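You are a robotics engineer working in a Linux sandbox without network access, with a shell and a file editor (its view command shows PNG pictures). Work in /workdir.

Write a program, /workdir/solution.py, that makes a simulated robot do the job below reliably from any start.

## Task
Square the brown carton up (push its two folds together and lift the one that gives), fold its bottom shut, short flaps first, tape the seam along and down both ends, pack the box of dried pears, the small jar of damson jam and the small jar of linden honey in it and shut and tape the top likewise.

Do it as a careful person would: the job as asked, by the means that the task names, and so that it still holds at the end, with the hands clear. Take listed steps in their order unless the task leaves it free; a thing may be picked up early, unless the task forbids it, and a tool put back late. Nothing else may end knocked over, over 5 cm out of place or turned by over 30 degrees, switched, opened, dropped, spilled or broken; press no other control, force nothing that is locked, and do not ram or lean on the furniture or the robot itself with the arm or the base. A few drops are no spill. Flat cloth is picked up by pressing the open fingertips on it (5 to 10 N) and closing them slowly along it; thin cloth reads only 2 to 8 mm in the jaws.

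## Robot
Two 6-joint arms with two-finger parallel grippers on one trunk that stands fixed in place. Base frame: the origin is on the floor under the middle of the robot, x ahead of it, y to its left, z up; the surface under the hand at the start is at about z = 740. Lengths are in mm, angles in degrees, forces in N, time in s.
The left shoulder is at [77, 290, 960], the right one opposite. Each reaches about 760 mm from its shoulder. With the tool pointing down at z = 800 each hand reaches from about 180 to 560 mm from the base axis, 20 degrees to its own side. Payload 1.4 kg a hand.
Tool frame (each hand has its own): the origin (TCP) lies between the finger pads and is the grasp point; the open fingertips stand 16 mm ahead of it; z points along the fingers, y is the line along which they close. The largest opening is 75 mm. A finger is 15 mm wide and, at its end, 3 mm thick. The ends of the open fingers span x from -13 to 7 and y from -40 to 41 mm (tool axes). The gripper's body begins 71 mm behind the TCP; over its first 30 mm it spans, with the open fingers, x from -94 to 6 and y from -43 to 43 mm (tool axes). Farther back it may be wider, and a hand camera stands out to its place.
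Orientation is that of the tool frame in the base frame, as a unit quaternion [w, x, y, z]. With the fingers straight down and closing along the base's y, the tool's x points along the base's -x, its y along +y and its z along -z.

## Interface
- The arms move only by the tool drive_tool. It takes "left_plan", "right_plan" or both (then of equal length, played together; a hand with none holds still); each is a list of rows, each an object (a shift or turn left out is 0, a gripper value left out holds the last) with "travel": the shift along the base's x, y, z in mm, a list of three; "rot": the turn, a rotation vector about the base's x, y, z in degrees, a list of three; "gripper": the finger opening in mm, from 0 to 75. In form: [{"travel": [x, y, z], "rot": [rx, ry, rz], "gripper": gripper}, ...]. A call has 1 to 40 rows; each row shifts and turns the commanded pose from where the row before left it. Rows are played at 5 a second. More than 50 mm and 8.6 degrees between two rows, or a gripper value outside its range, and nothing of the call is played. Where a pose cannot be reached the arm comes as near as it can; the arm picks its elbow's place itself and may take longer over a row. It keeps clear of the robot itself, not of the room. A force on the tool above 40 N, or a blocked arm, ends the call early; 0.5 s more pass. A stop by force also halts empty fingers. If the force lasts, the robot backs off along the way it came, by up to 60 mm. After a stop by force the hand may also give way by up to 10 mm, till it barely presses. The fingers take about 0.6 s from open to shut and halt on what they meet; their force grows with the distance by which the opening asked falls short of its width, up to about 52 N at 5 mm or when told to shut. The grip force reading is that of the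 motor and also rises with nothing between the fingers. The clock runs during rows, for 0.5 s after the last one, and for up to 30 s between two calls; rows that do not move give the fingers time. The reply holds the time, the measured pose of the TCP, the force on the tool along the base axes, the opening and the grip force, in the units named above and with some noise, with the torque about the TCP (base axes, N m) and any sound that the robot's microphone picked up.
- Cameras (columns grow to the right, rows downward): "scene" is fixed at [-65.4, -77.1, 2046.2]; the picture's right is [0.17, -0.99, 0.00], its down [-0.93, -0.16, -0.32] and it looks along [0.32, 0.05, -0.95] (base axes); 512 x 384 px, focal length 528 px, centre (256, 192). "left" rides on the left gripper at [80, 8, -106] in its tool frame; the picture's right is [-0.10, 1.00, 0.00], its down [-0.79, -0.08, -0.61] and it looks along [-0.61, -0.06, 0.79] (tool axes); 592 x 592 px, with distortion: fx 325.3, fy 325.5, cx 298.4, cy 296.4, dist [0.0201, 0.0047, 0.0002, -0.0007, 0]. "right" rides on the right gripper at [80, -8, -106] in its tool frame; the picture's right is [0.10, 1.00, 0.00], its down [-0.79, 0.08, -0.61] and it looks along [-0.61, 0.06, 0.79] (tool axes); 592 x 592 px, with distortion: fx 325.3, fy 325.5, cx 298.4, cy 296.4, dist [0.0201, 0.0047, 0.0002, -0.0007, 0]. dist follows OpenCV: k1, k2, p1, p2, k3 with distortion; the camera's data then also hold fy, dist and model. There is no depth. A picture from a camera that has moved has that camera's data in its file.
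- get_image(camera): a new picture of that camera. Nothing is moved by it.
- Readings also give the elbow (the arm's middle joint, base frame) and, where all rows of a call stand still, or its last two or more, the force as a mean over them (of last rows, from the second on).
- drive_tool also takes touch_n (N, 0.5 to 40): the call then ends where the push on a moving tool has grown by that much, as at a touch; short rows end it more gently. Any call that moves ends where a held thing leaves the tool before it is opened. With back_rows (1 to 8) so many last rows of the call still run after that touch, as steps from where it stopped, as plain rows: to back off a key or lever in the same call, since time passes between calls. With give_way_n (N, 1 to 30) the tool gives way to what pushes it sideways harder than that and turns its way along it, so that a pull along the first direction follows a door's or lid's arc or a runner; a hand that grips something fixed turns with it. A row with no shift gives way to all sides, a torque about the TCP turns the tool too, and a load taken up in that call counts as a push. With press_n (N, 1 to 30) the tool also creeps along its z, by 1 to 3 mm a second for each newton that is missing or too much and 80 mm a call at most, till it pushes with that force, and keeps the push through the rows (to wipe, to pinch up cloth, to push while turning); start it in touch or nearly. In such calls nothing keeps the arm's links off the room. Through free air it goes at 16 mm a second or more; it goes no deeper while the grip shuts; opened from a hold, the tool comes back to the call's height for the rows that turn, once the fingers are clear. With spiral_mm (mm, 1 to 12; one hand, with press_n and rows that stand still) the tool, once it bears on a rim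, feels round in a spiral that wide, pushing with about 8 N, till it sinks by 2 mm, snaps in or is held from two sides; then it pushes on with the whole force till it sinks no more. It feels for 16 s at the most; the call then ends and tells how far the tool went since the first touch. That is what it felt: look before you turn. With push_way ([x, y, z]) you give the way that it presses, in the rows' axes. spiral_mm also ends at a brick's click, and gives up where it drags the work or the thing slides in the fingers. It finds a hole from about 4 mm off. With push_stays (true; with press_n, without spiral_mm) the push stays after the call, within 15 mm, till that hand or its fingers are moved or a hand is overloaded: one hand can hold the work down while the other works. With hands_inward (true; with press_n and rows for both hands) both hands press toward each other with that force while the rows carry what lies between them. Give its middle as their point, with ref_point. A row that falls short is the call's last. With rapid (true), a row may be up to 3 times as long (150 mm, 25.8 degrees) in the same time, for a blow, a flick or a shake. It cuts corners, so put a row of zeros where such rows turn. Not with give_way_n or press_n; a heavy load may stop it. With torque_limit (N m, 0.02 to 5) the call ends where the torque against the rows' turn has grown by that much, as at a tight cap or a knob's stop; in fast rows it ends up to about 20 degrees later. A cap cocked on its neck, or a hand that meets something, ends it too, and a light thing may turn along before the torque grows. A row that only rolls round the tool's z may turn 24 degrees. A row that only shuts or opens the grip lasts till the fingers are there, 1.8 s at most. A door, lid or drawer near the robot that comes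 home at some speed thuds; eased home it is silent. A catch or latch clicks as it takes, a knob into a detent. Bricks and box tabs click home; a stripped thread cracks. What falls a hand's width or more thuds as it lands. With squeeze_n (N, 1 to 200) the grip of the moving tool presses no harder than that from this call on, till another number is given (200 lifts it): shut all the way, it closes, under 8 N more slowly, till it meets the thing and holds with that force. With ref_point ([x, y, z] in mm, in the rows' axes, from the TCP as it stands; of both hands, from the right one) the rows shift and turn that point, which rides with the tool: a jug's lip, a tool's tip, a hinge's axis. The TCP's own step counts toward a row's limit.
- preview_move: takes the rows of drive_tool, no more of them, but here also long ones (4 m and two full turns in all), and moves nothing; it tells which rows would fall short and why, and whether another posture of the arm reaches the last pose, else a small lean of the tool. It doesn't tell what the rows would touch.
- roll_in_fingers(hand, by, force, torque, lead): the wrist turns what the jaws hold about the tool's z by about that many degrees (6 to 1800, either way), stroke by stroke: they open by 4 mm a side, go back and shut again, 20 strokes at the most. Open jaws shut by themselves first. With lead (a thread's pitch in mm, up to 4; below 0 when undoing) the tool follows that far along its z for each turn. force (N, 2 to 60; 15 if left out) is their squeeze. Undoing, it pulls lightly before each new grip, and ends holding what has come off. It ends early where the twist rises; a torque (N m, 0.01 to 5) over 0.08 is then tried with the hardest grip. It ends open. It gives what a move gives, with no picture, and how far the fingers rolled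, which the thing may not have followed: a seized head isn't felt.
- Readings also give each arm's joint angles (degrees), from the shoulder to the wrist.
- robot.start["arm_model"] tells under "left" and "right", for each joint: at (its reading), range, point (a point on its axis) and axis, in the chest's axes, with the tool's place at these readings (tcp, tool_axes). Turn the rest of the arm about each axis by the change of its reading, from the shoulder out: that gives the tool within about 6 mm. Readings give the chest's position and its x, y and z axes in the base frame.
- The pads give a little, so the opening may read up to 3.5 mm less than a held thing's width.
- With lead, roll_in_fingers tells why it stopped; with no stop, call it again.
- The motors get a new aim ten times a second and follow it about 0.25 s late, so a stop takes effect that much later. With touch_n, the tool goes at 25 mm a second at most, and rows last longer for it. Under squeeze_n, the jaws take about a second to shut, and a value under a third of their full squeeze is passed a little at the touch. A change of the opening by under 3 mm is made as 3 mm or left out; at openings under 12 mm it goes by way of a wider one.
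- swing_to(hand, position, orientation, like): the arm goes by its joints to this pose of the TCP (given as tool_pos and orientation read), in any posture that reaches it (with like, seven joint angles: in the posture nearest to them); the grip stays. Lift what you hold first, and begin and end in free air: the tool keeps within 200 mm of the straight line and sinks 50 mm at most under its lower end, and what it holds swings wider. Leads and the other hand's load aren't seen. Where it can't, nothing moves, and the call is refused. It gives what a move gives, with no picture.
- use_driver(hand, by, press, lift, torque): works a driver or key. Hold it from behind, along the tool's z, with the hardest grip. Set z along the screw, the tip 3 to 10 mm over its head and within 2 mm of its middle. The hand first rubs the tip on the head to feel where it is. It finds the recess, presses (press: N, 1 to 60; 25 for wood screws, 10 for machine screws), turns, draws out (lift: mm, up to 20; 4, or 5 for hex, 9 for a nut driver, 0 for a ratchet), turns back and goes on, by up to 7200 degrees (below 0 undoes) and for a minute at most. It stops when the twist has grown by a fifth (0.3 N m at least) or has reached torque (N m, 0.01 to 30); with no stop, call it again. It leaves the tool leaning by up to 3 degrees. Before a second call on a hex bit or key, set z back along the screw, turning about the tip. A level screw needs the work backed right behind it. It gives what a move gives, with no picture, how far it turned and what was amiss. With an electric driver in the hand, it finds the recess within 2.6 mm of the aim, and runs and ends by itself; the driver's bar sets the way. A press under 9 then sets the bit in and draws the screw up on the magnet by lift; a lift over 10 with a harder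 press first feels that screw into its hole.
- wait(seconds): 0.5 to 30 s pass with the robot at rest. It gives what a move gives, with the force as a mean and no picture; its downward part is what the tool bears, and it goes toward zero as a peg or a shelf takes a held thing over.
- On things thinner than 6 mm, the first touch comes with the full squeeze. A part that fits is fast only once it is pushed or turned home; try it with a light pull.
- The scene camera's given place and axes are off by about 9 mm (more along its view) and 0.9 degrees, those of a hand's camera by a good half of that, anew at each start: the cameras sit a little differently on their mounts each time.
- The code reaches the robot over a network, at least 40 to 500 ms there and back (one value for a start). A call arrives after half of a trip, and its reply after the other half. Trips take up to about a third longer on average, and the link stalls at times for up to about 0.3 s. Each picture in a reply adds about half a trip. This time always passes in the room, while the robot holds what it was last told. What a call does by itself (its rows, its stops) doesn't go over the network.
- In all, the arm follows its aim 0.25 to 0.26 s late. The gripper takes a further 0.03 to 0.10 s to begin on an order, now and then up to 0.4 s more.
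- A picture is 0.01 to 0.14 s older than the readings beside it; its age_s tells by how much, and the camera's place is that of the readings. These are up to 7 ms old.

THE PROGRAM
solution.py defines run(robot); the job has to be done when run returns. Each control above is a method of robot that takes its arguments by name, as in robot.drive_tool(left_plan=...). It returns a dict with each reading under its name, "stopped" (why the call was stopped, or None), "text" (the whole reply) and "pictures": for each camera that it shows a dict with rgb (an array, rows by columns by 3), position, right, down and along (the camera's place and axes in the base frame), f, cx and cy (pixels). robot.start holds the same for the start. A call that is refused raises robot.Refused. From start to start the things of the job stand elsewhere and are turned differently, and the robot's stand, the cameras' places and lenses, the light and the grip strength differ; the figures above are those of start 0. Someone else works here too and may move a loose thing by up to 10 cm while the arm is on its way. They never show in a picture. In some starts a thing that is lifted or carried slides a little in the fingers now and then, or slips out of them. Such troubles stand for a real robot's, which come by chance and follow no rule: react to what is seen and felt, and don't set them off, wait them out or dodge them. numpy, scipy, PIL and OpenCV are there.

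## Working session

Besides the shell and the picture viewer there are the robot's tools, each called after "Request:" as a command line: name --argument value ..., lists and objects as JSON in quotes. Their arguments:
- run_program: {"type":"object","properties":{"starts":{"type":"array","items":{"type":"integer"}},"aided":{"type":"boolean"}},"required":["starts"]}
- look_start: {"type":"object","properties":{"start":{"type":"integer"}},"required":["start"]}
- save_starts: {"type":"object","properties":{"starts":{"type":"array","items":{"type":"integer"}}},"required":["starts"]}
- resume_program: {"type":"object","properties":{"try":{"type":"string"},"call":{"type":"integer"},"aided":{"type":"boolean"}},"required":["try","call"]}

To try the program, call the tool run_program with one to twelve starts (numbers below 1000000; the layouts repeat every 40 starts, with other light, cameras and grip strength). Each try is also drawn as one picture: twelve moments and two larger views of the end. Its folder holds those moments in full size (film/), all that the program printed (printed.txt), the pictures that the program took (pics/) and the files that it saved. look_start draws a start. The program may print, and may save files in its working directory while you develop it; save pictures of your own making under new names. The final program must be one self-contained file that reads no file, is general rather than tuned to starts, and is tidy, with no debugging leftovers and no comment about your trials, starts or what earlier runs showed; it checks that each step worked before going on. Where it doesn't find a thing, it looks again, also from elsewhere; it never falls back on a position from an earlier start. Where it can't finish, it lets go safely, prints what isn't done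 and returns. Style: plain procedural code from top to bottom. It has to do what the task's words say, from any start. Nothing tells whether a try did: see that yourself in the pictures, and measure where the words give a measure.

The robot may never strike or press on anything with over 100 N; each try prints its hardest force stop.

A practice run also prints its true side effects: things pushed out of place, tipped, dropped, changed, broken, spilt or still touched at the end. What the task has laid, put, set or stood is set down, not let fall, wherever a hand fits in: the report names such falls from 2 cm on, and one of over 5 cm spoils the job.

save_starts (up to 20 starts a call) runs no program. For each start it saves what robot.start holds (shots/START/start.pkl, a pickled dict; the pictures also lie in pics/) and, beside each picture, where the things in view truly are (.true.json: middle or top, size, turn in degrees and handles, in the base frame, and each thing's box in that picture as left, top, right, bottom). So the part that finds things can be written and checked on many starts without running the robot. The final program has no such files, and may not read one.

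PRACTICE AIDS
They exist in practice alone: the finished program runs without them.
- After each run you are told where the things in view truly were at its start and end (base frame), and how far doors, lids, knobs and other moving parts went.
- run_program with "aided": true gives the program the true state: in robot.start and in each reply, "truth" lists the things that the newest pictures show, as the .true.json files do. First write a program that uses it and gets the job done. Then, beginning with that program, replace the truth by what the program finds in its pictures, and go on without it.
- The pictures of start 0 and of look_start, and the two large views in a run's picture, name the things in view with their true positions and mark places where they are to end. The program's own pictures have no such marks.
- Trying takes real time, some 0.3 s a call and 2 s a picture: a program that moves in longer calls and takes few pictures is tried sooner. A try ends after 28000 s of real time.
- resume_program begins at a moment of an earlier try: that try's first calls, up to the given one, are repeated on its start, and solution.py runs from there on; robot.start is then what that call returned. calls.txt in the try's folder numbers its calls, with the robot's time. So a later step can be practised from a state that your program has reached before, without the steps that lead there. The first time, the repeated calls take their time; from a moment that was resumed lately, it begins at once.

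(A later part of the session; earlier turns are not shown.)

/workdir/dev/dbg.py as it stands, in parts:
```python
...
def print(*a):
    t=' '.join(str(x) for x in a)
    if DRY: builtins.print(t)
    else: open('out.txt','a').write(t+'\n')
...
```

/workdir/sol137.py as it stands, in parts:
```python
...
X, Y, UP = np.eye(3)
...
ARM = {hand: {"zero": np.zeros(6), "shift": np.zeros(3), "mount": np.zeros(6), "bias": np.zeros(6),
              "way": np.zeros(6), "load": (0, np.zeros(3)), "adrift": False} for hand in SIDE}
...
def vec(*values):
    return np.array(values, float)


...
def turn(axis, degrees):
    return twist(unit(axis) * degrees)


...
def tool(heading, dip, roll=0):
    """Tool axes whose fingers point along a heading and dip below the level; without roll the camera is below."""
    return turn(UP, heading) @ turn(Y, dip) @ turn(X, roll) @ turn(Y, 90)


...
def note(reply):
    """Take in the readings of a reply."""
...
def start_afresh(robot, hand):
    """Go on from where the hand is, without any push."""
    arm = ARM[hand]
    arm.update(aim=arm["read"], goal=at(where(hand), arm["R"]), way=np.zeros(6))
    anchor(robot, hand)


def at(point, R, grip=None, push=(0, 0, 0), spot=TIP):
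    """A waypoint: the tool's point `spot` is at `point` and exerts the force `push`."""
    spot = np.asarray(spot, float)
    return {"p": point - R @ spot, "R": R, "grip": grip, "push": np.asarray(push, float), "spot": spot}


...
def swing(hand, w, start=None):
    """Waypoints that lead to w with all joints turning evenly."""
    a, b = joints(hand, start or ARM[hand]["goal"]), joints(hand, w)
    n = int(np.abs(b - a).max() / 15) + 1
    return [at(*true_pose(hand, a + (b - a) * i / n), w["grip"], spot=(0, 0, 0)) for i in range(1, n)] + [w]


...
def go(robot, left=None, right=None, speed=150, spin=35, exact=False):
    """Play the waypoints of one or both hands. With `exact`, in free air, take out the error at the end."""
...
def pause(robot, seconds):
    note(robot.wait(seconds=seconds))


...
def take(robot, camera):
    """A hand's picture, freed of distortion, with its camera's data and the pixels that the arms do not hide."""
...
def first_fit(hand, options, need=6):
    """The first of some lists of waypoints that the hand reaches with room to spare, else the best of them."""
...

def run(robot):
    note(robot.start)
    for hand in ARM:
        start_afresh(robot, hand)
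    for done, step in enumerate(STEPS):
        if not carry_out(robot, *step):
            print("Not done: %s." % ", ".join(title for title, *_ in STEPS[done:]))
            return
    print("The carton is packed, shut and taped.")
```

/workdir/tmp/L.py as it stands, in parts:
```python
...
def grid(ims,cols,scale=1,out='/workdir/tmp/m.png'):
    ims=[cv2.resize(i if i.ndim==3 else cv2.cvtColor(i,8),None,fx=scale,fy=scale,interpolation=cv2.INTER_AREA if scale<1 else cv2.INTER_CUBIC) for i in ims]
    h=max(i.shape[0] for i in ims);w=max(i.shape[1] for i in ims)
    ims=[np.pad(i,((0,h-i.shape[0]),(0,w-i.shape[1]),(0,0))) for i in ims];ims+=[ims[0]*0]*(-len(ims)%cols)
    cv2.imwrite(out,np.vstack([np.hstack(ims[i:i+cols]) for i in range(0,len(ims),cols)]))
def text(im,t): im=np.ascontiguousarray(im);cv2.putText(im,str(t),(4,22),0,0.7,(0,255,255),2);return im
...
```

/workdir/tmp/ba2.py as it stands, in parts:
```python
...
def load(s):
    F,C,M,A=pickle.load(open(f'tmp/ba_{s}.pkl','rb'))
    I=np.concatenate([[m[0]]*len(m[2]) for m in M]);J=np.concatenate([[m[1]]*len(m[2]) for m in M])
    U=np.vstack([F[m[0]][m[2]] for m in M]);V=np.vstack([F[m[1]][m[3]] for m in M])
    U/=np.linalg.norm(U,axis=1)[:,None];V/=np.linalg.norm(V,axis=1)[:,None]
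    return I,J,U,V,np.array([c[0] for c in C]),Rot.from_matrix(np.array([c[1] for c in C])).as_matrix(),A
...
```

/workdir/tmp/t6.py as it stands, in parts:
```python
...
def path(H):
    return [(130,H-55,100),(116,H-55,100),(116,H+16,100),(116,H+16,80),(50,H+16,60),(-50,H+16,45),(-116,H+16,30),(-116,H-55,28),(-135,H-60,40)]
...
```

View /workdir/tmp/e_left.png

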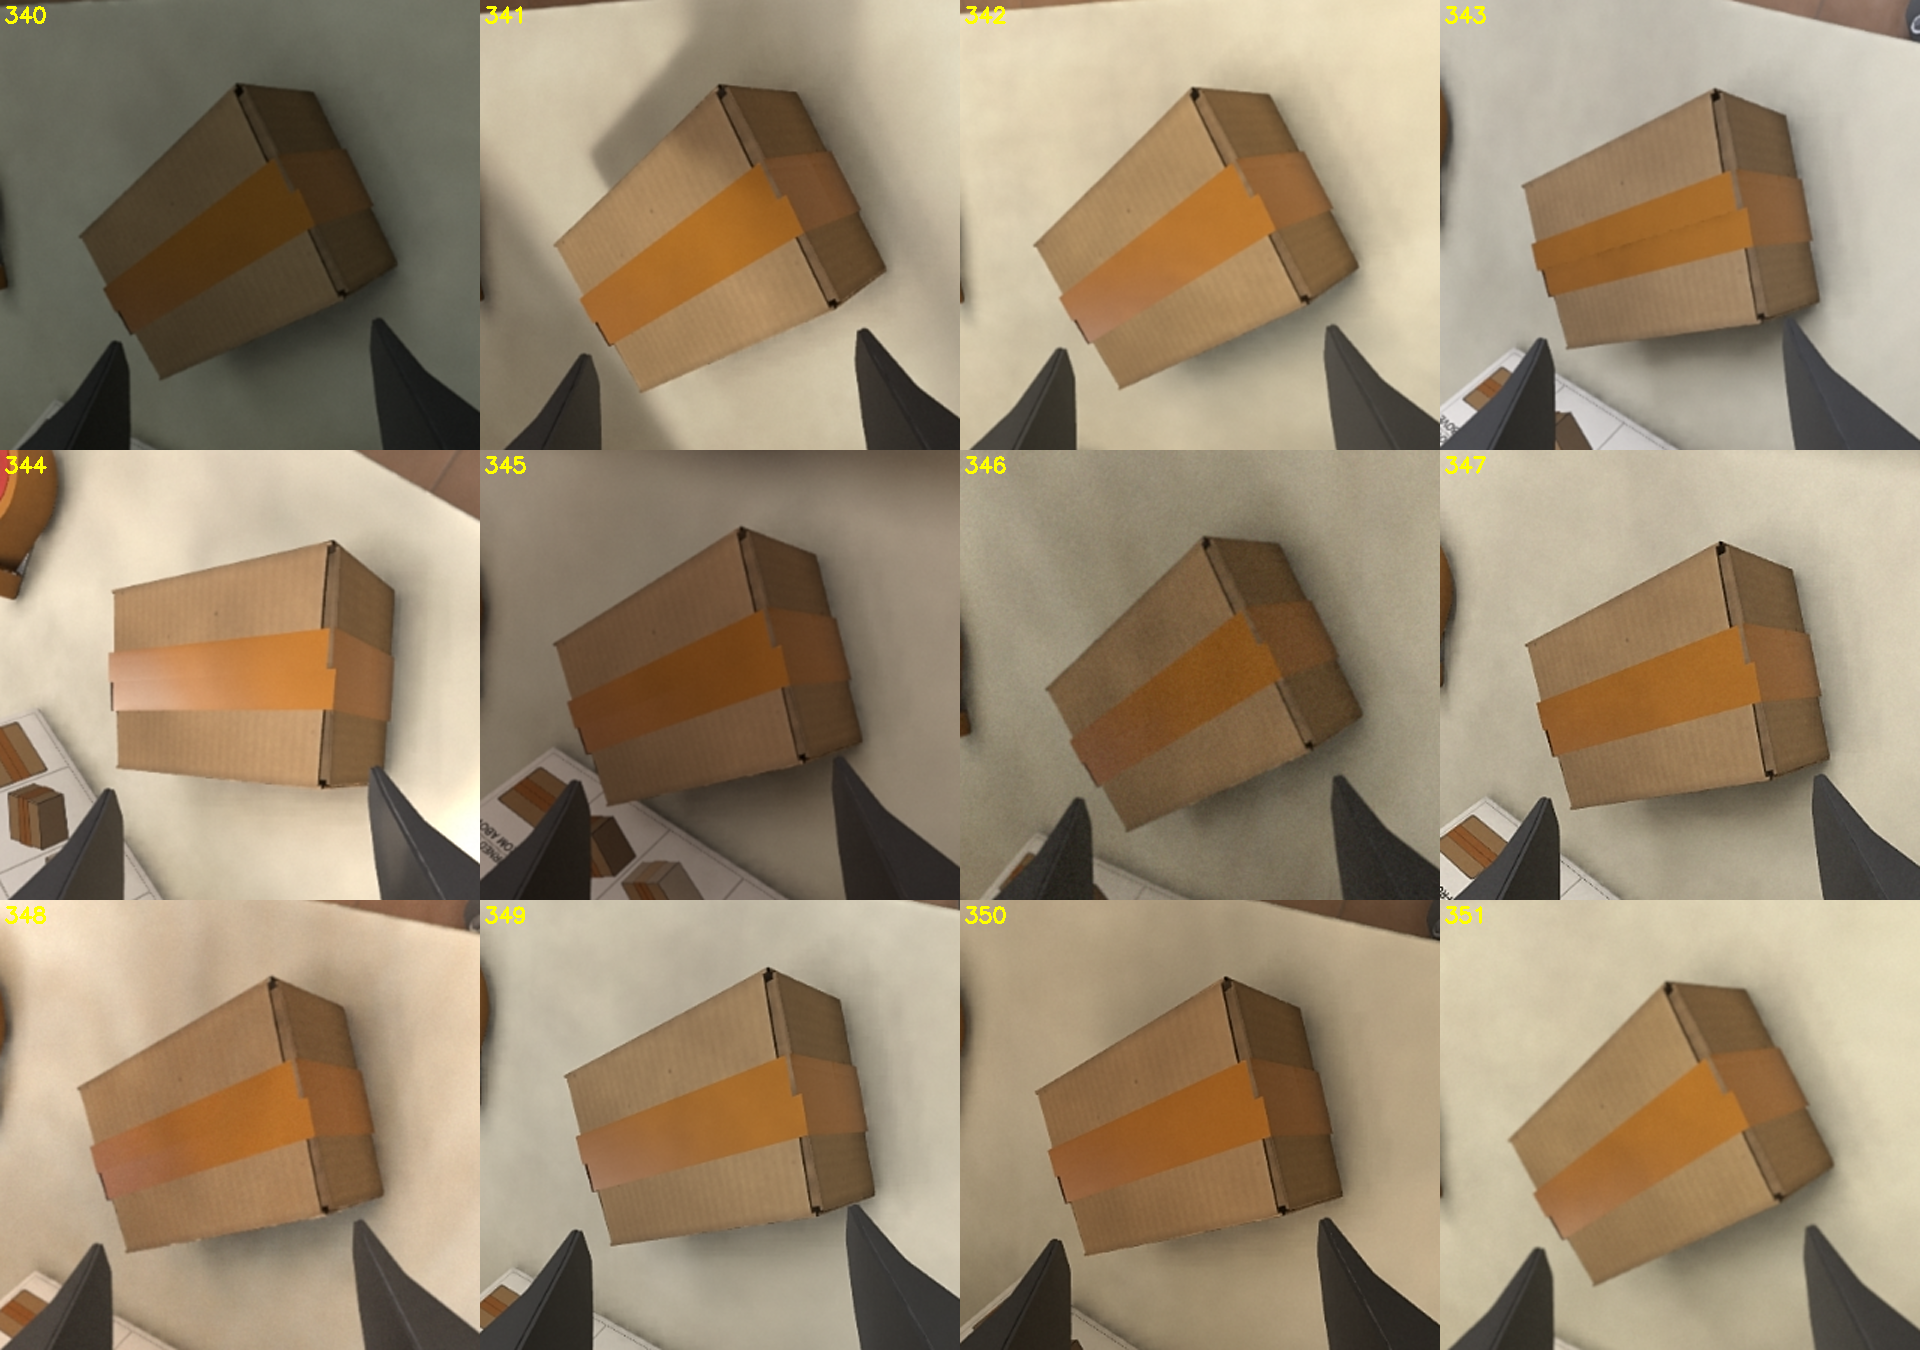

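View /workdir/tmp/e_end.png

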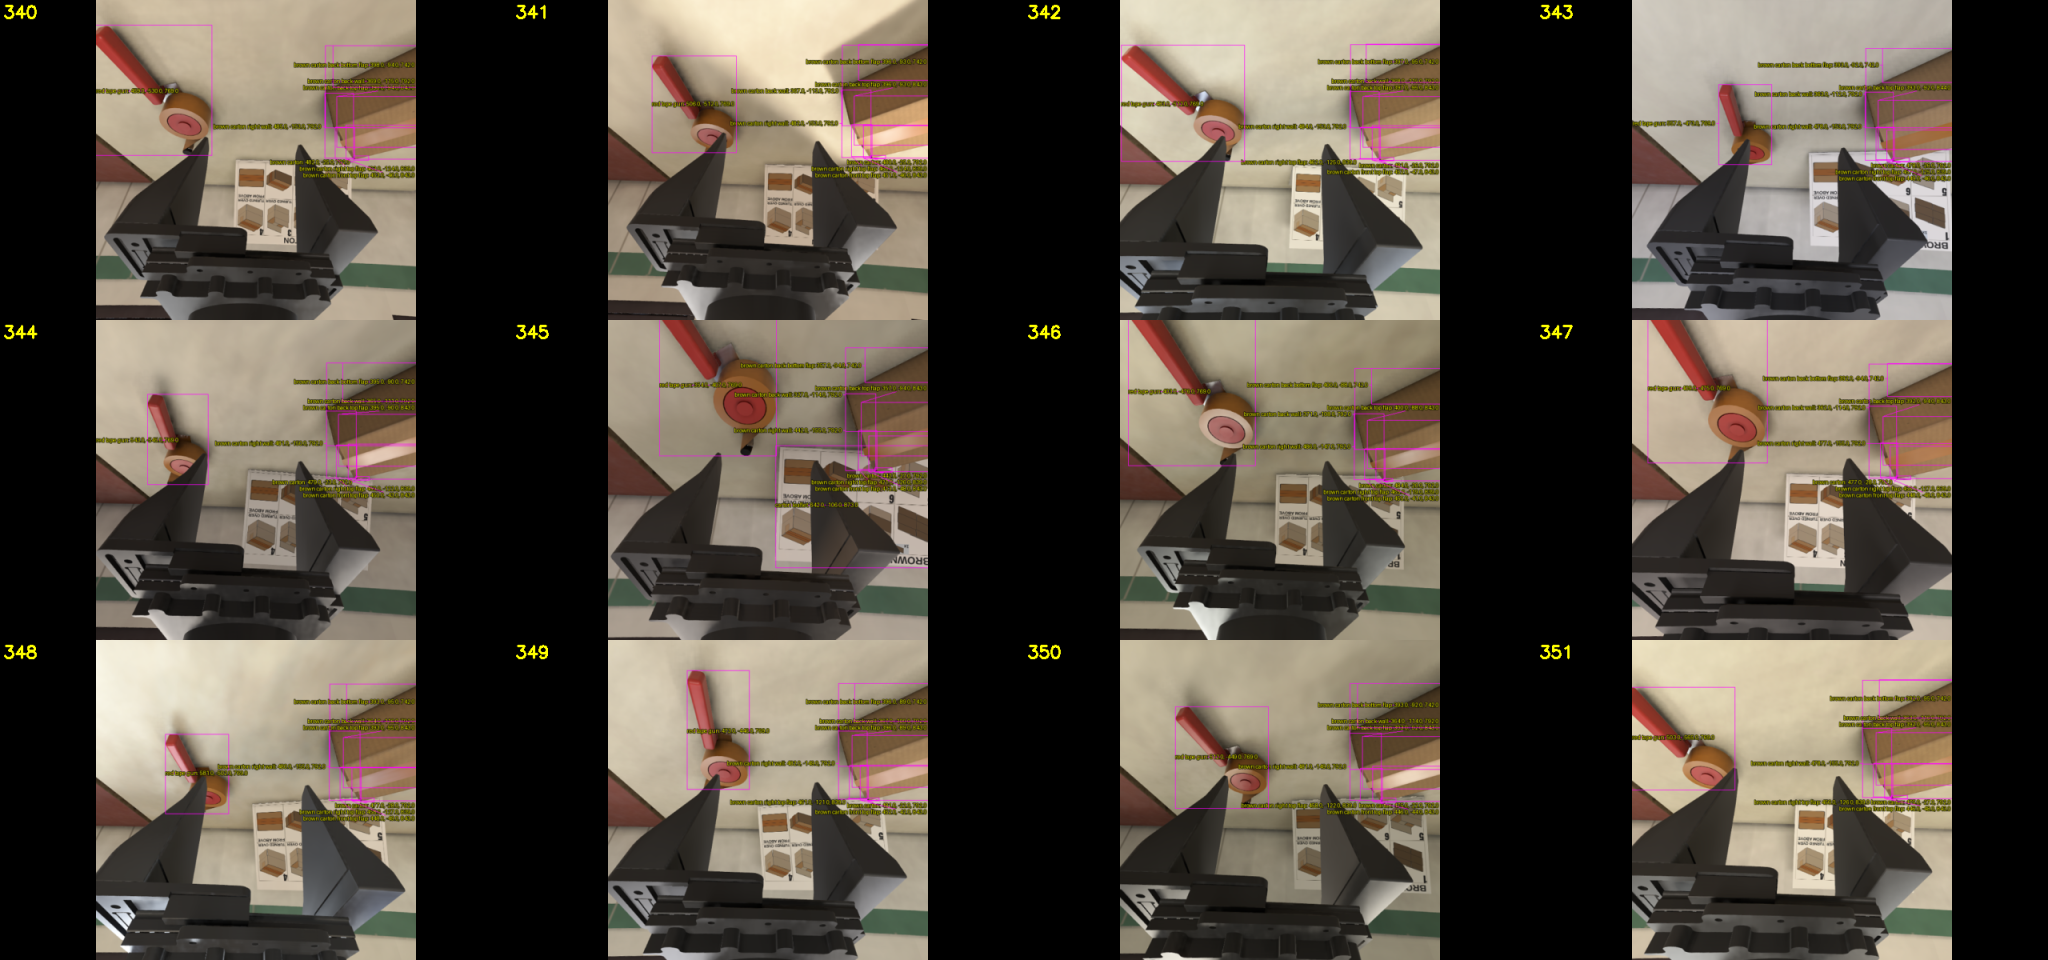

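```bash
cd /workdir; cat > tmp/e137c.py <<'E'
import sys,glob,cv2,numpy as np,os,json,re
sys.path.insert(0,'/workdir/tmp')
from L import grid,text
num=lambda f:int(os.path.basename(f).split('_')[0])
ims=[];far=[]
for s in range(340,352):
    fs=sorted(glob.glob(f'/workdir/runs/137_start{s}/pics/*.png'),key=num)
    # steep looks into the carton by the left camera
    good=[]
    for f in fs:
        if 'left' in f and num(f)>400:
            P=json.load(open(f[:-4]+'.json'))
            if P['along'][2]<-0.97: good.append(f)
    im=cv2.imread(good[-1])[120:440,130:470]
    ims.append(text(cv2.resize(im,None,fx=1.4,fy=1.4,interpolation=cv2.INTER_CUBIC),f'{s} {num(good[-1])}'))
    last=[f for f in fs if 'left' in f][-1]
    r=[f for f in fs if num(f)>num(last)+1 and 'right' in f]
    im=cv2.imread(r[0])[330:560,400:592]
    far.append(text(cv2.resize(im,None,fx=1.7,fy=1.7,interpolation=cv2.INTER_CUBIC),f'{s} {num(r[0])}'))
grid(ims,4,1,'/workdir/tmp/e_goods.png');grid(far,6,1,'/workdir/tmp/e_far.png')
E
python3 tmp/e137c.py
```

```text
Traceback (most recent call last):
  File "/workdir/tmp/e137c.py", line 14, in <module>
    im=cv2.imread(good[-1])[120:440,130:470]
                  ~~~~^^^^
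IndexError: list index out of range
```

View /workdir/tmp/e_goods.png

```text
The path /workdir/tmp/e_goods.png does not exist. Please provide a valid path.
```

View /workdir/tmp/e_far.png

```text
The path /workdir/tmp/e_far.png does not exist. Please provide a valid path.
```

```bash
cd /workdir; python3 - <<'E'
import glob,json,os
num=lambda f:int(os.path.basename(f).split('_')[0])
for f in sorted(glob.glob('/workdir/runs/137_start340/pics/*left.png'),key=num):
    if 480<num(f)<660:
        P=json.load(open(f[:-4]+'.json'));print(num(f),[round(x,2) for x in P['along']],[round(x) for x in P['position']])
E
```

```text
487 [0.44, -0.65, -0.61] [284, 224, 1124]
494 [0.21, 0.61, -0.76] [254, 247, 962]
520 [0.36, 0.05, -0.93] [361, 49, 1134]
523 [0.45, -0.65, -0.61] [287, 222, 1125]
530 [0.68, 0.03, -0.74] [301, 328, 971]
561 [0.35, 0.05, -0.94] [358, 49, 1135]
564 [0.45, -0.65, -0.61] [286, 222, 1126]
570 [0.67, 0.1, -0.73] [389, 373, 974]
598 [0.35, 0.05, -0.94] [360, 52, 1132]
601 [0.45, -0.65, -0.61] [287, 221, 1126]
616 [0.54, -0.47, -0.7] [305, 156, 1121]
631 [0.52, -0.48, -0.7] [302, 149, 1124]
644 [0.53, -0.48, -0.7] [302, 151, 1124]
656 [0.53, -0.47, -0.7] [306, 156, 1123]
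```

```bash
cd /workdir; sed -i 's/<-0.97/<-0.9/' tmp/e137c.py; python3 tmp/e137c.py
```

```text
(no output)
```

View /workdir/tmp/e_goods.png

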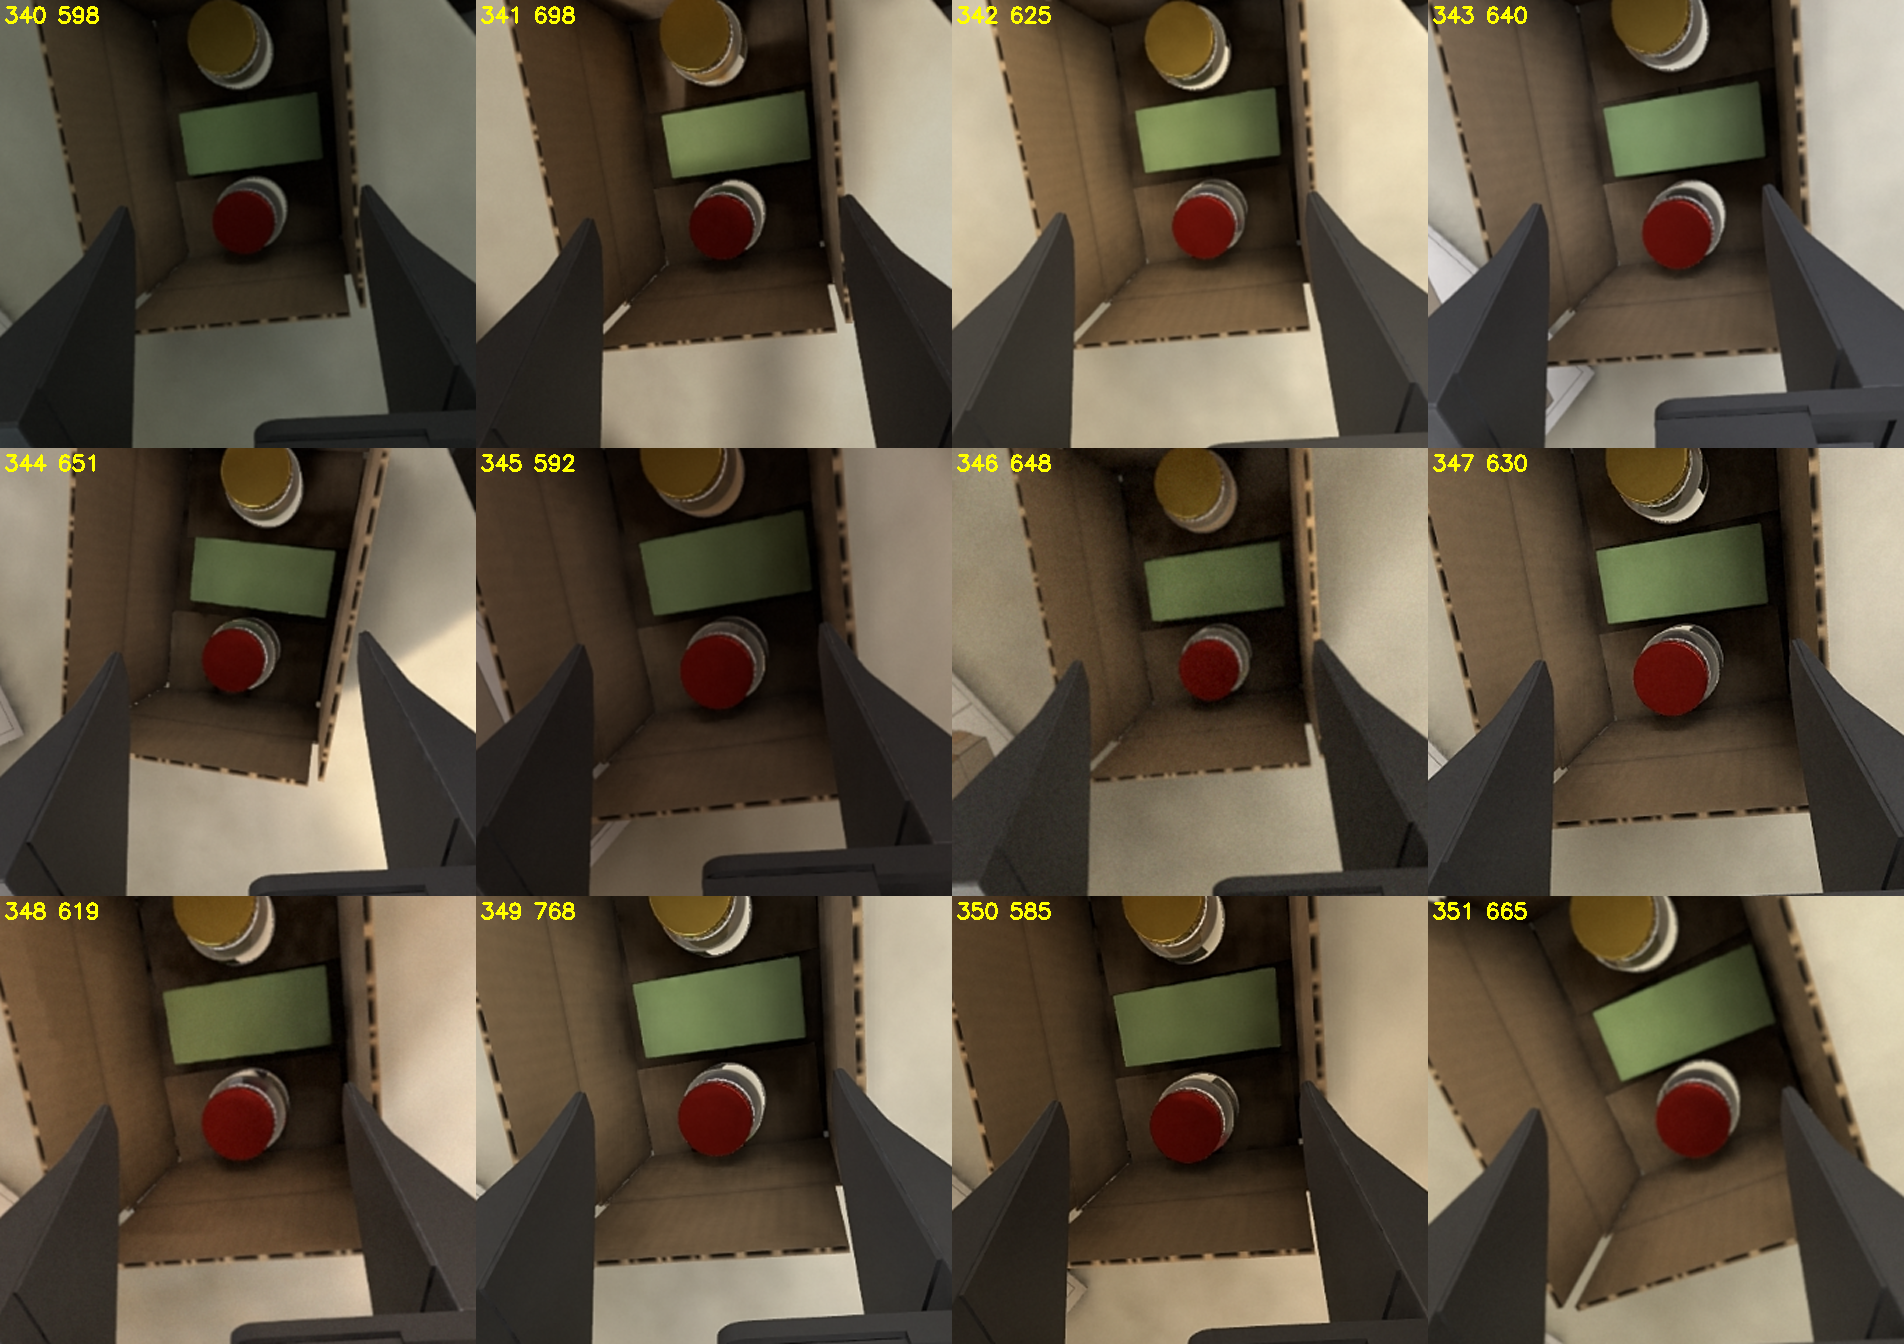

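View /workdir/tmp/e_far.png

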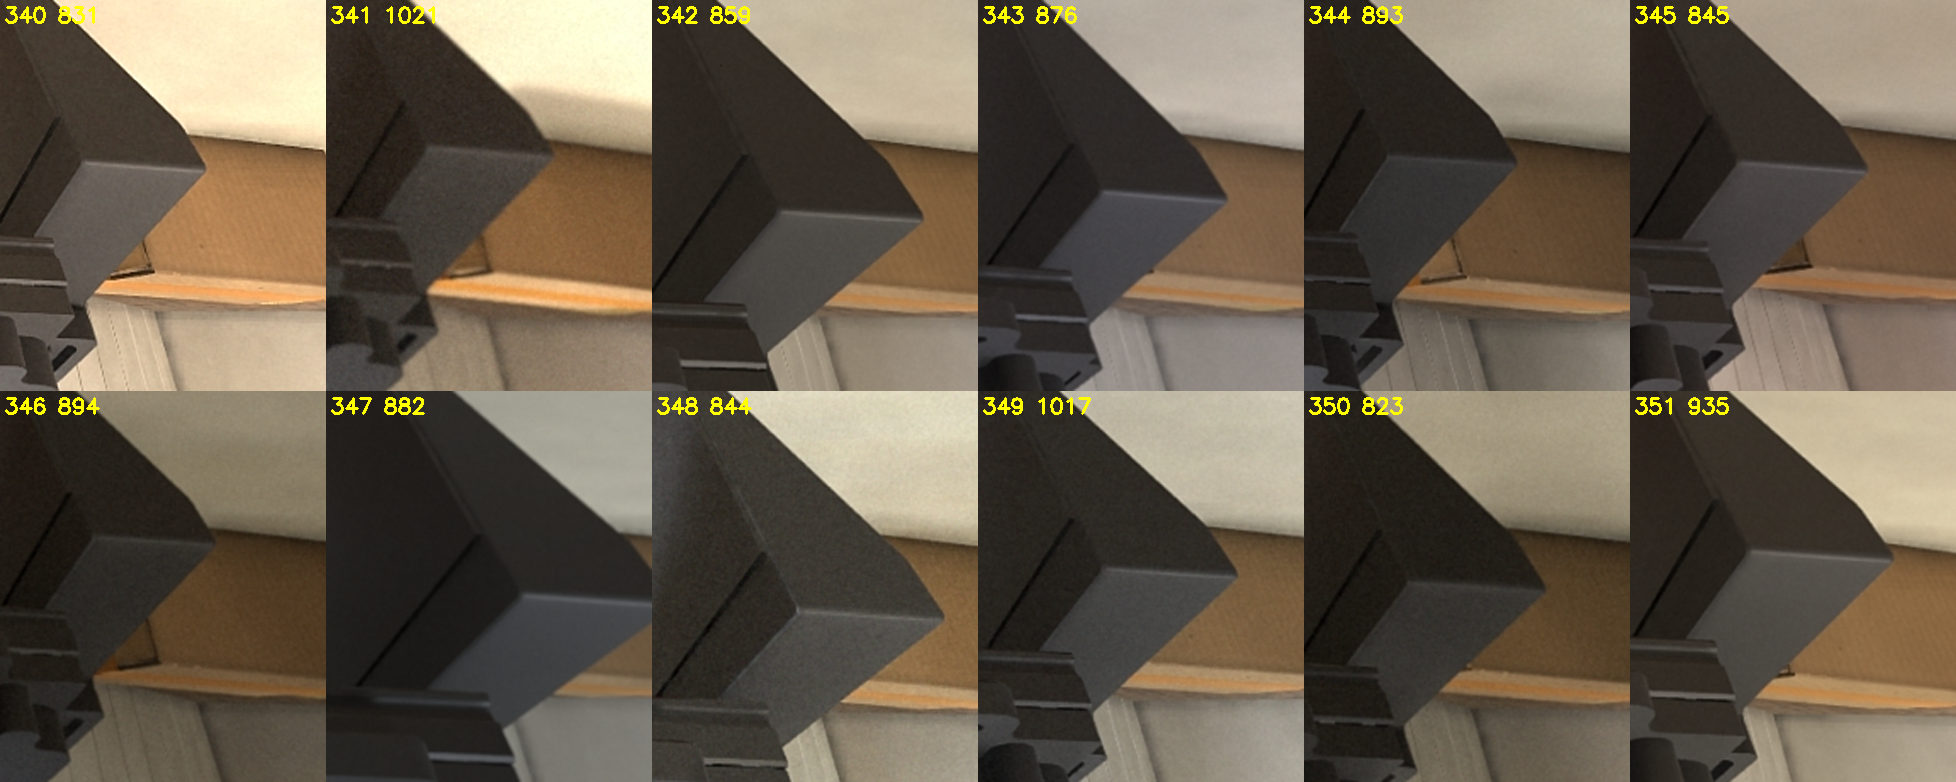

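```bash
cd /workdir; cat > tmp/e137d.py <<'E'
import sys,glob,cv2,numpy as np,os
sys.path.insert(0,'/workdir/tmp')
from L import grid,text
C={340:(255,175),341:(755,155),342:(1276,175),343:(1778,157),344:(268,487),345:(822,450),346:(1266,498),347:(1789,485),348:(260,805),349:(776,825),350:(1295,805),351:(1831,792)}
ims=[]
for s,(x,y) in C.items():
    im=cv2.imread(sorted(glob.glob(f'/workdir/runs/137_start{s}/film/*.png'))[-1])
    x=int(x%512/0.8);y=int(y%320/0.8)
    ims.append(text(cv2.resize(im[y-80:y+80,x-80:x+80],None,fx=3,fy=3,interpolation=cv2.INTER_CUBIC),s))
grid(ims,4,1,'/workdir/tmp/e_zoom.png')
E
python3 tmp/e137d.py; for s in 340 341 342 343 344 345 346 347 348 349 350 351; do echo -n "$s: "; tail -1 runs/137_start$s/calls.txt | cut -c1-120; done; grep -c . runs/137_start340/calls.txt; sed -n '805,816p' runs/137_start340/calls.txt | cut -c1-250
```

```text
340: 787 1622.4 s drive_tool
341: 972 2010.7 s drive_tool
342: 811 1746.0 s drive_tool
343: 828 1707.6 s drive_tool
344: 845 1769.2 s drive_tool
345: 802 1772.2 s drive_tool
346: 843 1956.1 s drive_tool
347: 835 1679.7 s drive_tool
348: 797 1791.2 s drive_tool
349: 971 1931.4 s drive_tool
350: 776 1602.1 s drive_tool
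351: 886 1812.3 s drive_tool
787
```

View /workdir/tmp/e_zoom.png

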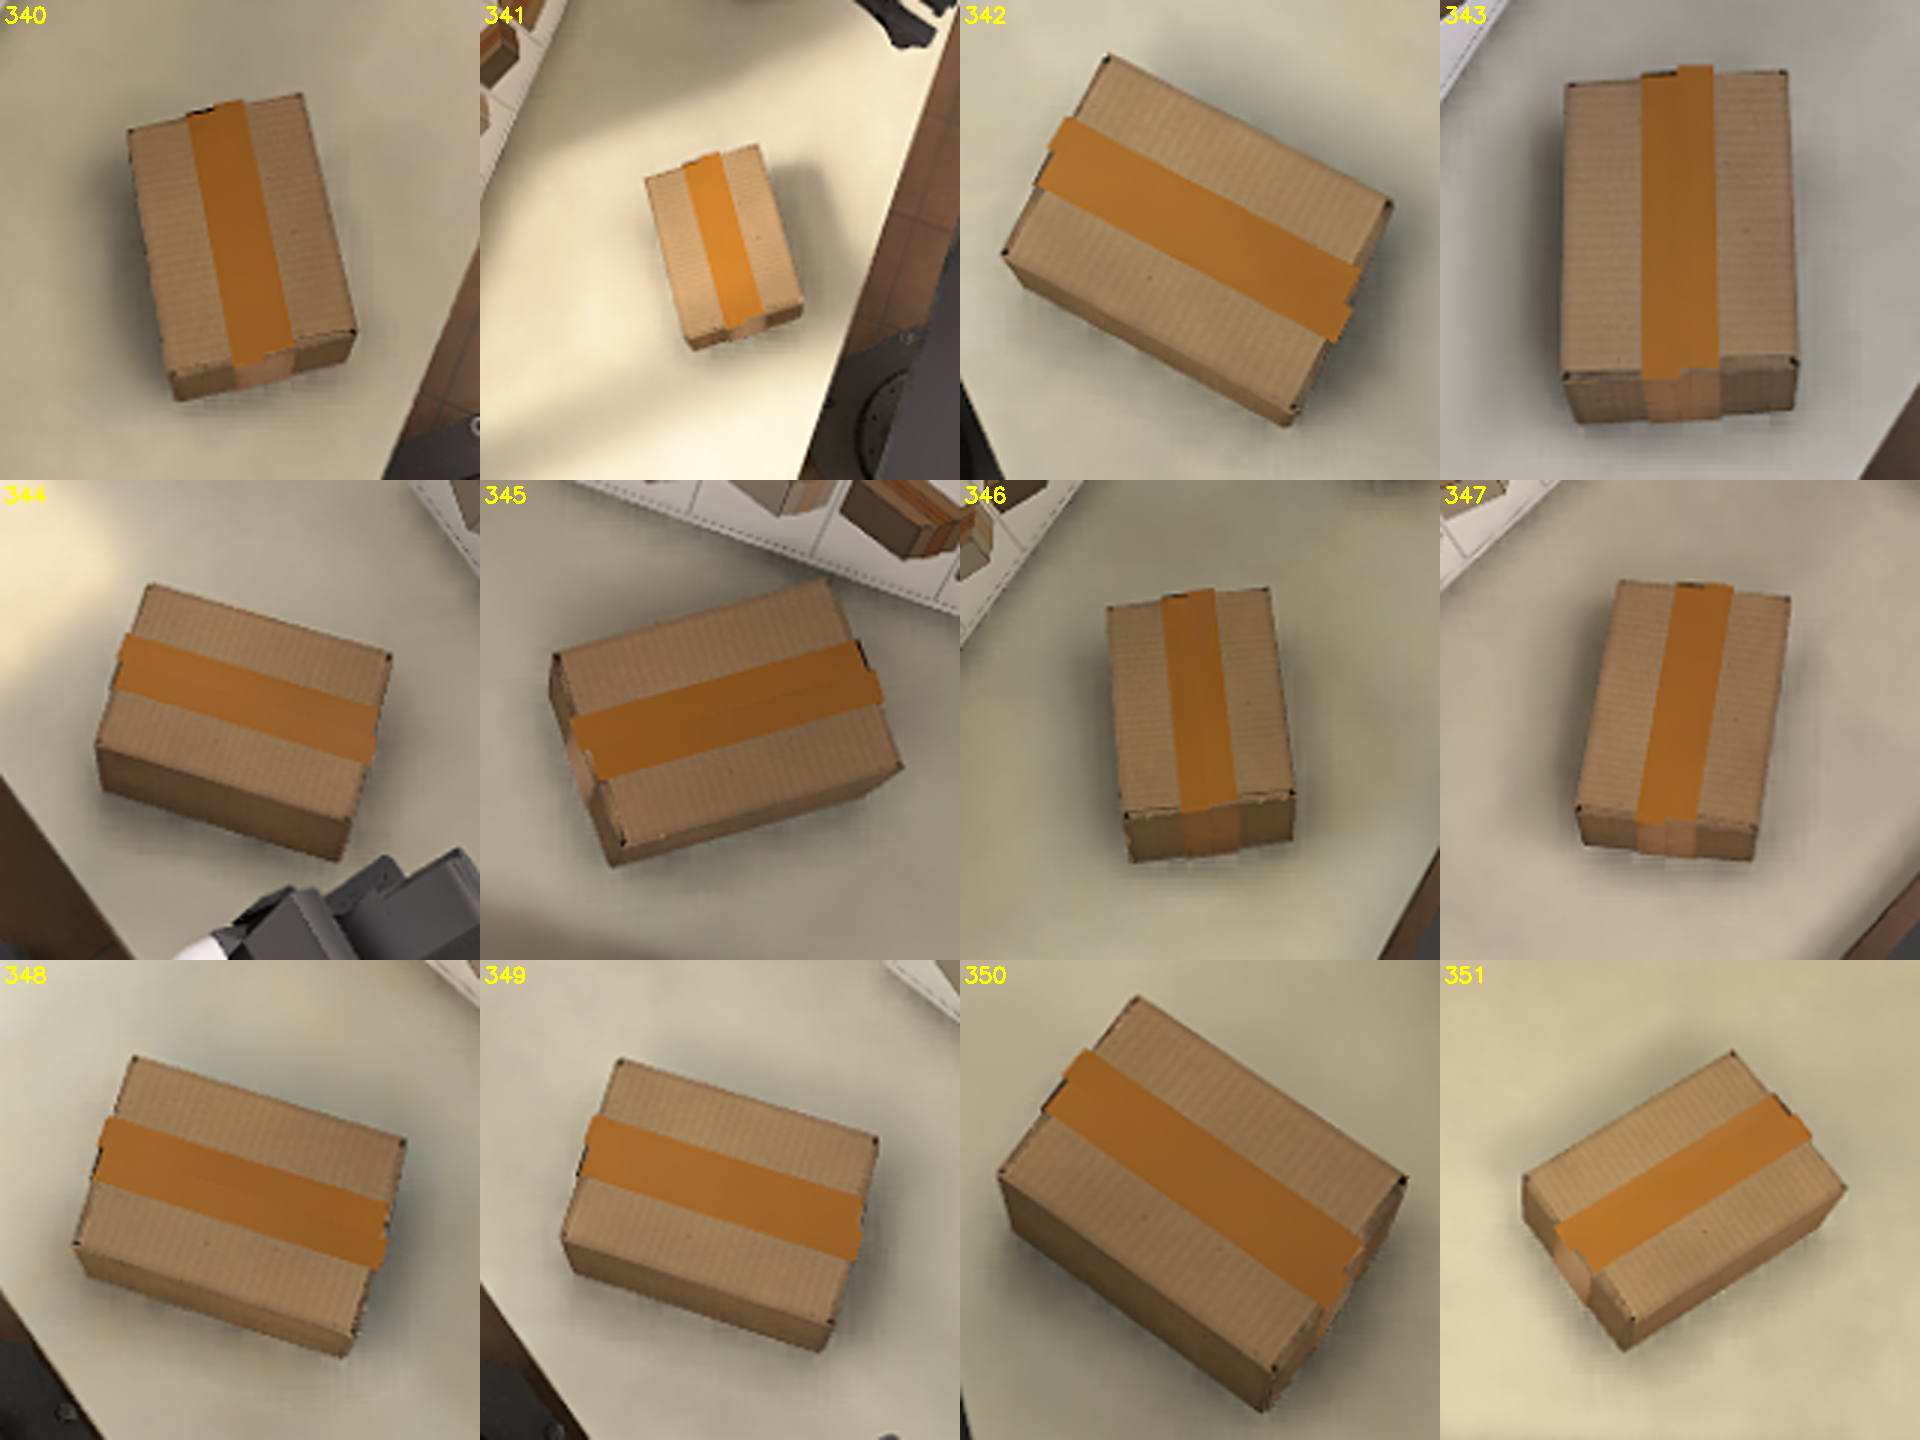

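```bash
cd /workdir; sed -n '60,75p;176,232p;380,400p;895,955p' solution.py
```

```text
def turn_between(start, end):
    return Rotation.from_matrix(end @ start.T).as_rotvec(degrees=True)


def tool(heading, dip, roll=0):
    """Tool axes whose fingers point along a heading and dip below the level; without roll the camera is below."""
    return turn(UP, heading) @ turn(Y, dip) @ turn(X, roll) @ turn(Y, 90)


def frame(z, x):
    """Tool axes with z as given and x as near as possible to the given x."""
    z = unit(z)
    x = unit(x - z * (x @ z))
    return np.column_stack([x, np.cross(z, x), z])


def note(reply):
    """Take in the readings of a reply."""
    for hand, arm in ARM.items():
        read = Rotation.from_quat(np.roll(reply[hand + "_orientation"], -1)).as_matrix()
        arm["read"] = (vec(*reply[hand + "_tool_pos"]), read)
        arm["motors"] = np.delete(vec(*reply[hand + "_joint angles"]), 2)
        arm["q"] = arm["motors"] + give(hand, arm["motors"], arm.get("goal"))[0] - PLAY * arm["way"]
        arm["p"], arm["R"] = true_pose(hand, arm["q"])
        arm["gap"] = reply[hand + "_opening"]
        arm["force"] = vec(*reply[hand + "_wrist_force"])


def where(hand, spot=TIP):
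    return ARM[hand]["p"] + ARM[hand]["R"] @ spot


def anchor(robot, hand):
    """Make the pose from which the robot counts its rows the one that is reckoned with here; a stop leaves it unknown."""
    arm = ARM[hand]
    try:
        reply = robot.swing_to(hand=hand, position=arm["aim"][0].tolist(), like=np.insert(arm["motors"], 2, 0).tolist(),
                               orientation=np.roll(Rotation.from_matrix(arm["aim"][1]).as_quat(), 1).tolist())
        note(reply)
        arm["adrift"] = bool(reply["stopped"])
    except robot.Refused:
        arm["adrift"] = True


def off_goal(hand):
    """How far the hand's working point is from where it was last sent."""
    goal = ARM[hand]["goal"]
    return where(hand, goal["spot"]) - goal["p"] - goal["R"] @ goal["spot"]


def start_afresh(robot, hand):
    """Go on from where the hand is, without any push."""
    arm = ARM[hand]
    arm.update(aim=arm["read"], goal=at(where(hand), arm["R"]), way=np.zeros(6))
    anchor(robot, hand)


def at(point, R, grip=None, push=(0, 0, 0), spot=TIP):
    """A waypoint: the tool's point `spot` is at `point` and exerts the force `push`."""
    spot = np.asarray(spot, float)
    return {"p": point - R @ spot, "R": R, "grip": grip, "push": np.asarray(push, float), "spot": spot}


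def moved(w, shift=(0, 0, 0), grip=None, push=(0, 0, 0)):
    return dict(w, p=w["p"] + shift, grip=grip, push=np.asarray(push, float))


def between(a, b, t):
    spot = b["spot"]
    return at((1 - t) * (a["p"] + a["R"] @ spot) + t * (b["p"] + b["R"] @ spot),
              twist(t * turn_between(a["R"], b["R"])) @ a["R"], b["grip"], (1 - t) * a["push"] + t * b["push"], spot)


    mount = ARM[hand]["mount"]
    return p + R @ (R0.T @ (shot["told"][0] - p0) + mount[:3]), R @ twist(mount[3:]) @ R0.T @ shot["told"][1]


def take(robot, camera):
    """A hand's picture, freed of distortion, with its camera's data and the pixels that the arms do not hide."""
    picture, arm = robot.get_image(camera=camera)["pictures"][camera], ARM[camera]
    f, centre = picture["f"], vec(picture["cx"], picture["cy"])
    lens, plain = (vec((f, 0, centre[0]), (0, fy, centre[1]), (0, 0, 1)) for fy in (picture.get("fy", f), f))
    rgb = cv2.undistort(np.ascontiguousarray(picture["rgb"]), lens, vec(*picture.get("dist", np.zeros(5))), None, plain)
    axes = Rotation.from_matrix(np.column_stack([picture[k] for k in ("right", "down", "along")])).as_matrix()
    view = {"camera": camera, "rgb": rgb, "f": f, "centre": centre, "told": (vec(*picture["position"]), axes),
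            "motors": arm["motors"], "bend": arm["q"] - arm["motors"] - arm["zero"]}
    view["place"], view["axes"] = camera_pose(view)
    hands = [camera] if arm["load"][0] else ARM
    hidden = outline(view, [solid for hand in hands for solid in arm_solids(hand, hand == camera)])
    view["open"] = (cv2.dilate(hidden, np.ones((13, 13), np.uint8)) == 0) & rgb.any(axis=2)
    return view


def matches(views):
def crowded(one, other):
    """Whether two hands at these waypoints are close together."""
    return cdist(*(HAND @ w["R"].T + w["p"] for w in (one, other))).min() < 50


def travel(robot, height=TABLE + 220, exact=True, **goals):
    """Bring one or both hands to their goals by way of a height; where they would meet, the left one makes way."""
    paths = {hand: over_to(hand, w, height) for hand, w in goals.items()}
    if len(paths) == 2 and any(crowded(*[path[:i][-1] for path in paths.values()]) for i in range(1, 16)):
        for hand, w in (("left", resting("left")), ("right", goals["right"]), ("left", goals["left"])):
            travel(robot, height, exact, **{hand: w})
        return
    for hand in goals:
        ARM[hand]["bias"] = np.zeros(6)
        if ARM[hand]["adrift"]:
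            anchor(robot, hand)
    go(robot, **paths, speed=220, spin=42, exact=exact)


def resting(hand):
    return at(vec(300, 340 * SIDE[hand], TABLE + 240), tool(5 * SIDE[hand], 70))


def rest(robot, *hands):
    travel(robot, exact=False, **{hand: resting(hand) for hand in hands})


def viewing(hand, target, distance, slope, aside=0):
    """A waypoint from which the hand's camera looks down at a target; where the hand must roll, its fingers go outward."""
    heading, sight = bearing(outward(hand, target)) + aside, turn(Y, 24)
    return first_fit(hand, ([at(target, tool(heading, dip, -roll * SIDE[hand]) @ sight, 75, spot=vec(80, 0, -106) + far * sight[2])]
                            for dip in around(slope, 10, 85, 6) for roll in range(0, 106, 15)
                            for far in (distance, distance + 50, distance - 50)))[0]


def look(robot, target, distance, slope, hands=None, aside=0, height=TABLE + 220):
    """Pictures of a target from the given hands, or else from those on its side while the other one rests."""
    goals = {} if hands else {hand: resting(hand) for hand in ARM}
    hands = hands or [hand for hand, s in SIDE.items() if target[1] * s > -170]
    for hand in hands:
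        goals[hand] = viewing(hand, target + 40 * (len(hands) - 1) * SIDE[hand] * Y, distance, slope, aside)
    if len(hands) == 2 and crowded(*goals.values()):
        hands, goals["left"] = ["right"], resting("left")
    travel(robot, height, False, **goals)
    pause(robot, 0.7)
    return [take(robot, hand) for hand in hands]


def look_round(robot, swerve=0):
    """Pictures of the whole table from many postures of both arms."""
    views = []
    rest(robot, *ARM)
    for point, (heading, dip, roll) in SURVEY:
        go(robot, **{hand: swing(hand, at(vec(1, s, 1) * point, tool(heading * s + swerve, dip, roll * s), 0))
                     for hand, s in SIDE.items()}, speed=240, spin=42)
        pause(robot, 0.7)
        views += [take(robot, hand) for hand in ARM]
    return views


def footprint(name, pose):
```

```bash
cd /workdir; python3 - <<'E'
src=open('sol137.py').read()
src=src[:src.index('def run(robot):')]+'''def run(robot):
    note(robot.start)
    for hand in ARM:
        start_afresh(robot, hand)
    sight = turn(Y, 24)
    target = vec(478, -150, 795)
    options = ([at(target, tool(heading, dip, roll) @ sight, 75, spot=vec(80, 0, -106) + far * sight[2])]
               for heading in (85, 75, 65, 55) for dip in (35, 42, 50) for roll in (0, 30, -30, 60, -60, 90, -90) for far in (320, 360))
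    w = first_fit("right", options)[0]
    print(w["p"], w["R"] @ UP)
    go(robot, right=swing("right", w), speed=120, spin=30)
    pause(robot, 0.7)
    take(robot, "right")
'''
open('view_end.py','w').write(src)
E
cp view_end.py solution.py
```

```text
(no output)
```

Request:
resume_program --try "137_start349" --call 971

```text
start 349: the program ran to its end; ended at 1939 s after 5 calls; force stops 1, the hardest at 40 N; side effects: none; picture: runs/138_start349/film.png
truly, at the start (base frame, mm): brown carton middle [478.0, -129.0, 742.0], turned -96.0 degrees; box of dried pears middle [472.0, 148.0, 770.0], turned -76.0 degrees; brown carton inside top [434.0, -125.0, 813.0], turned -96.0 degrees; small jar of damson jam middle [321.0, 221.0, 776.0], turned 136.0 degrees; small jar of linden honey middle [459.0, 257.0, 776.0], turned 13.0 degrees; brown carton left bottom flap middle [399.0, -91.0, 748.0], turned to 0.0 degrees (shut 90.0, open 0.0); brown carton front bottom flap middle [393.0, -120.0, 742.0], turned to 0.0 degrees (shut 90.0, open 0.0); brown carton back bottom flap middle [378.0, -259.0, 751.0], turned to 0.0 degrees (shut 90.0, open 0.0); brown carton left wall middle [481.0, -99.0, 748.0], turned to 2.0 degrees (shut 90.0, open 0.0); folded green t-shirt middle [427.0, 740.0, 771.0], turned -89.0 degrees; brown carton back wall middle [464.0, -268.0, 751.0], turned to 178.0 degrees (shut 90.0, open 0.0); folded blue t-shirt middle [430.0, 744.0, 750.0], turned -91.0 degrees; brown carton left top flap middle [563.0, -108.0, 748.0], turned to 0.0 degrees (shut 90.0, open 0.0); brown carton front top flap middle [564.0, -138.0, 742.0], turned to 0.0 degrees (shut 90.0, open 0.0); brown carton back top flap middle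 [550.0, -277.0, 751.0], turned to 0.0 degrees (shut 90.0, open 0.0)
truly, at the end (base frame, mm): brown carton middle [481.0, -22.0, 792.0], turned -55.0 degrees; box of dried pears middle [429.0, -61.0, 773.0], turned 37.0 degrees; small jar of damson jam middle [462.0, -117.0, 783.0], turned -80.0 degrees; small jar of linden honey middle [386.0, -14.0, 783.0], turned -34.0 degrees; brown carton right top flap middle [461.0, -121.0, 839.0], turned to 90.0 degrees (shut 90.0, open 0.0); brown carton right wall middle [482.0, -149.0, 792.0], turned to 87.3 degrees (shut 90.0, open 0.0); brown carton back top flap middle [396.0, -89.0, 843.0], turned to 90.3 degrees (shut 90.0, open 0.0); red tape gun middle [473.0, -446.0, 769.0], turned -6.0 degrees; brown carton back wall middle [367.0, -109.0, 792.0], turned to 92.7 degrees (shut 90.0, open 0.0); brown carton front top flap middle [452.0, -42.0, 843.0], turned to 90.3 degrees (shut 90.0, open 0.0); brown carton left top flap middle [387.0, -11.0, 839.0], turned to 90.0 degrees (shut 90.0, open 0.0); brown carton left wall middle [365.0, 18.0, 792.0], turned to 87.3 degrees (shut 90.0, open 0.0); carton leaflet middle [807.0, -153.0, 873.0], turned -79.0 degrees
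truly, parts that move: brown carton left bottom flap turns from 90 (shut) to 0 (open) degrees: 0 at the start, -1.1 to 112.5 on the way, 89.7 at the end; brown carton front bottom flap turns from 90 (shut) to 0 (open) degrees: 0 at the start, -2.6 to 90.4 on the way, 90 at the end; brown carton back bottom flap turns from 90 (shut) to 0 (open) degrees: 0 at the start, -5.6 to 90.3 on the way, 90 at the end; brown carton left wall turns from 90 (shut) to 0 (open) degrees: 2 at the start, 2 to 135 on the way, 87.3 at the end; brown carton back wall turns from 90 (shut) to 0 (open) degrees: 178 at the start, 45 to 178 on the way, 92.7 at the end; brown carton left top flap turns from 90 (shut) to 0 (open) degrees: 0 at the start, 0 to 106.1 on the way, 90 at the end; brown carton front top flap turns from 90 (shut) to 0 (open) degrees: 0 at the start, -1.7 to 90.3 on the way, 90.3 at the end; brown carton back top flap turns from 90 (shut) to 0 (open) degrees: 0 at the start, -0.8 to 90.4 on the way, 90.3 at the end
[ 465.88873042 -288.43244473  928.88777175] [ 0.04488853  0.5130782  -0.8571673 ]
```

```bash
cd /workdir; cp sol137.py solution.py; ls -t runs | head -3
```

```text
138_start349
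137_start341
137_start349
```

```bash
cd /workdir; ls runs/138_start349/pics; cp $(ls runs/138_start349/pics/*right.png | tail -1) tmp/far349.png
```

```text
1044_right.json
1044_right.png
```

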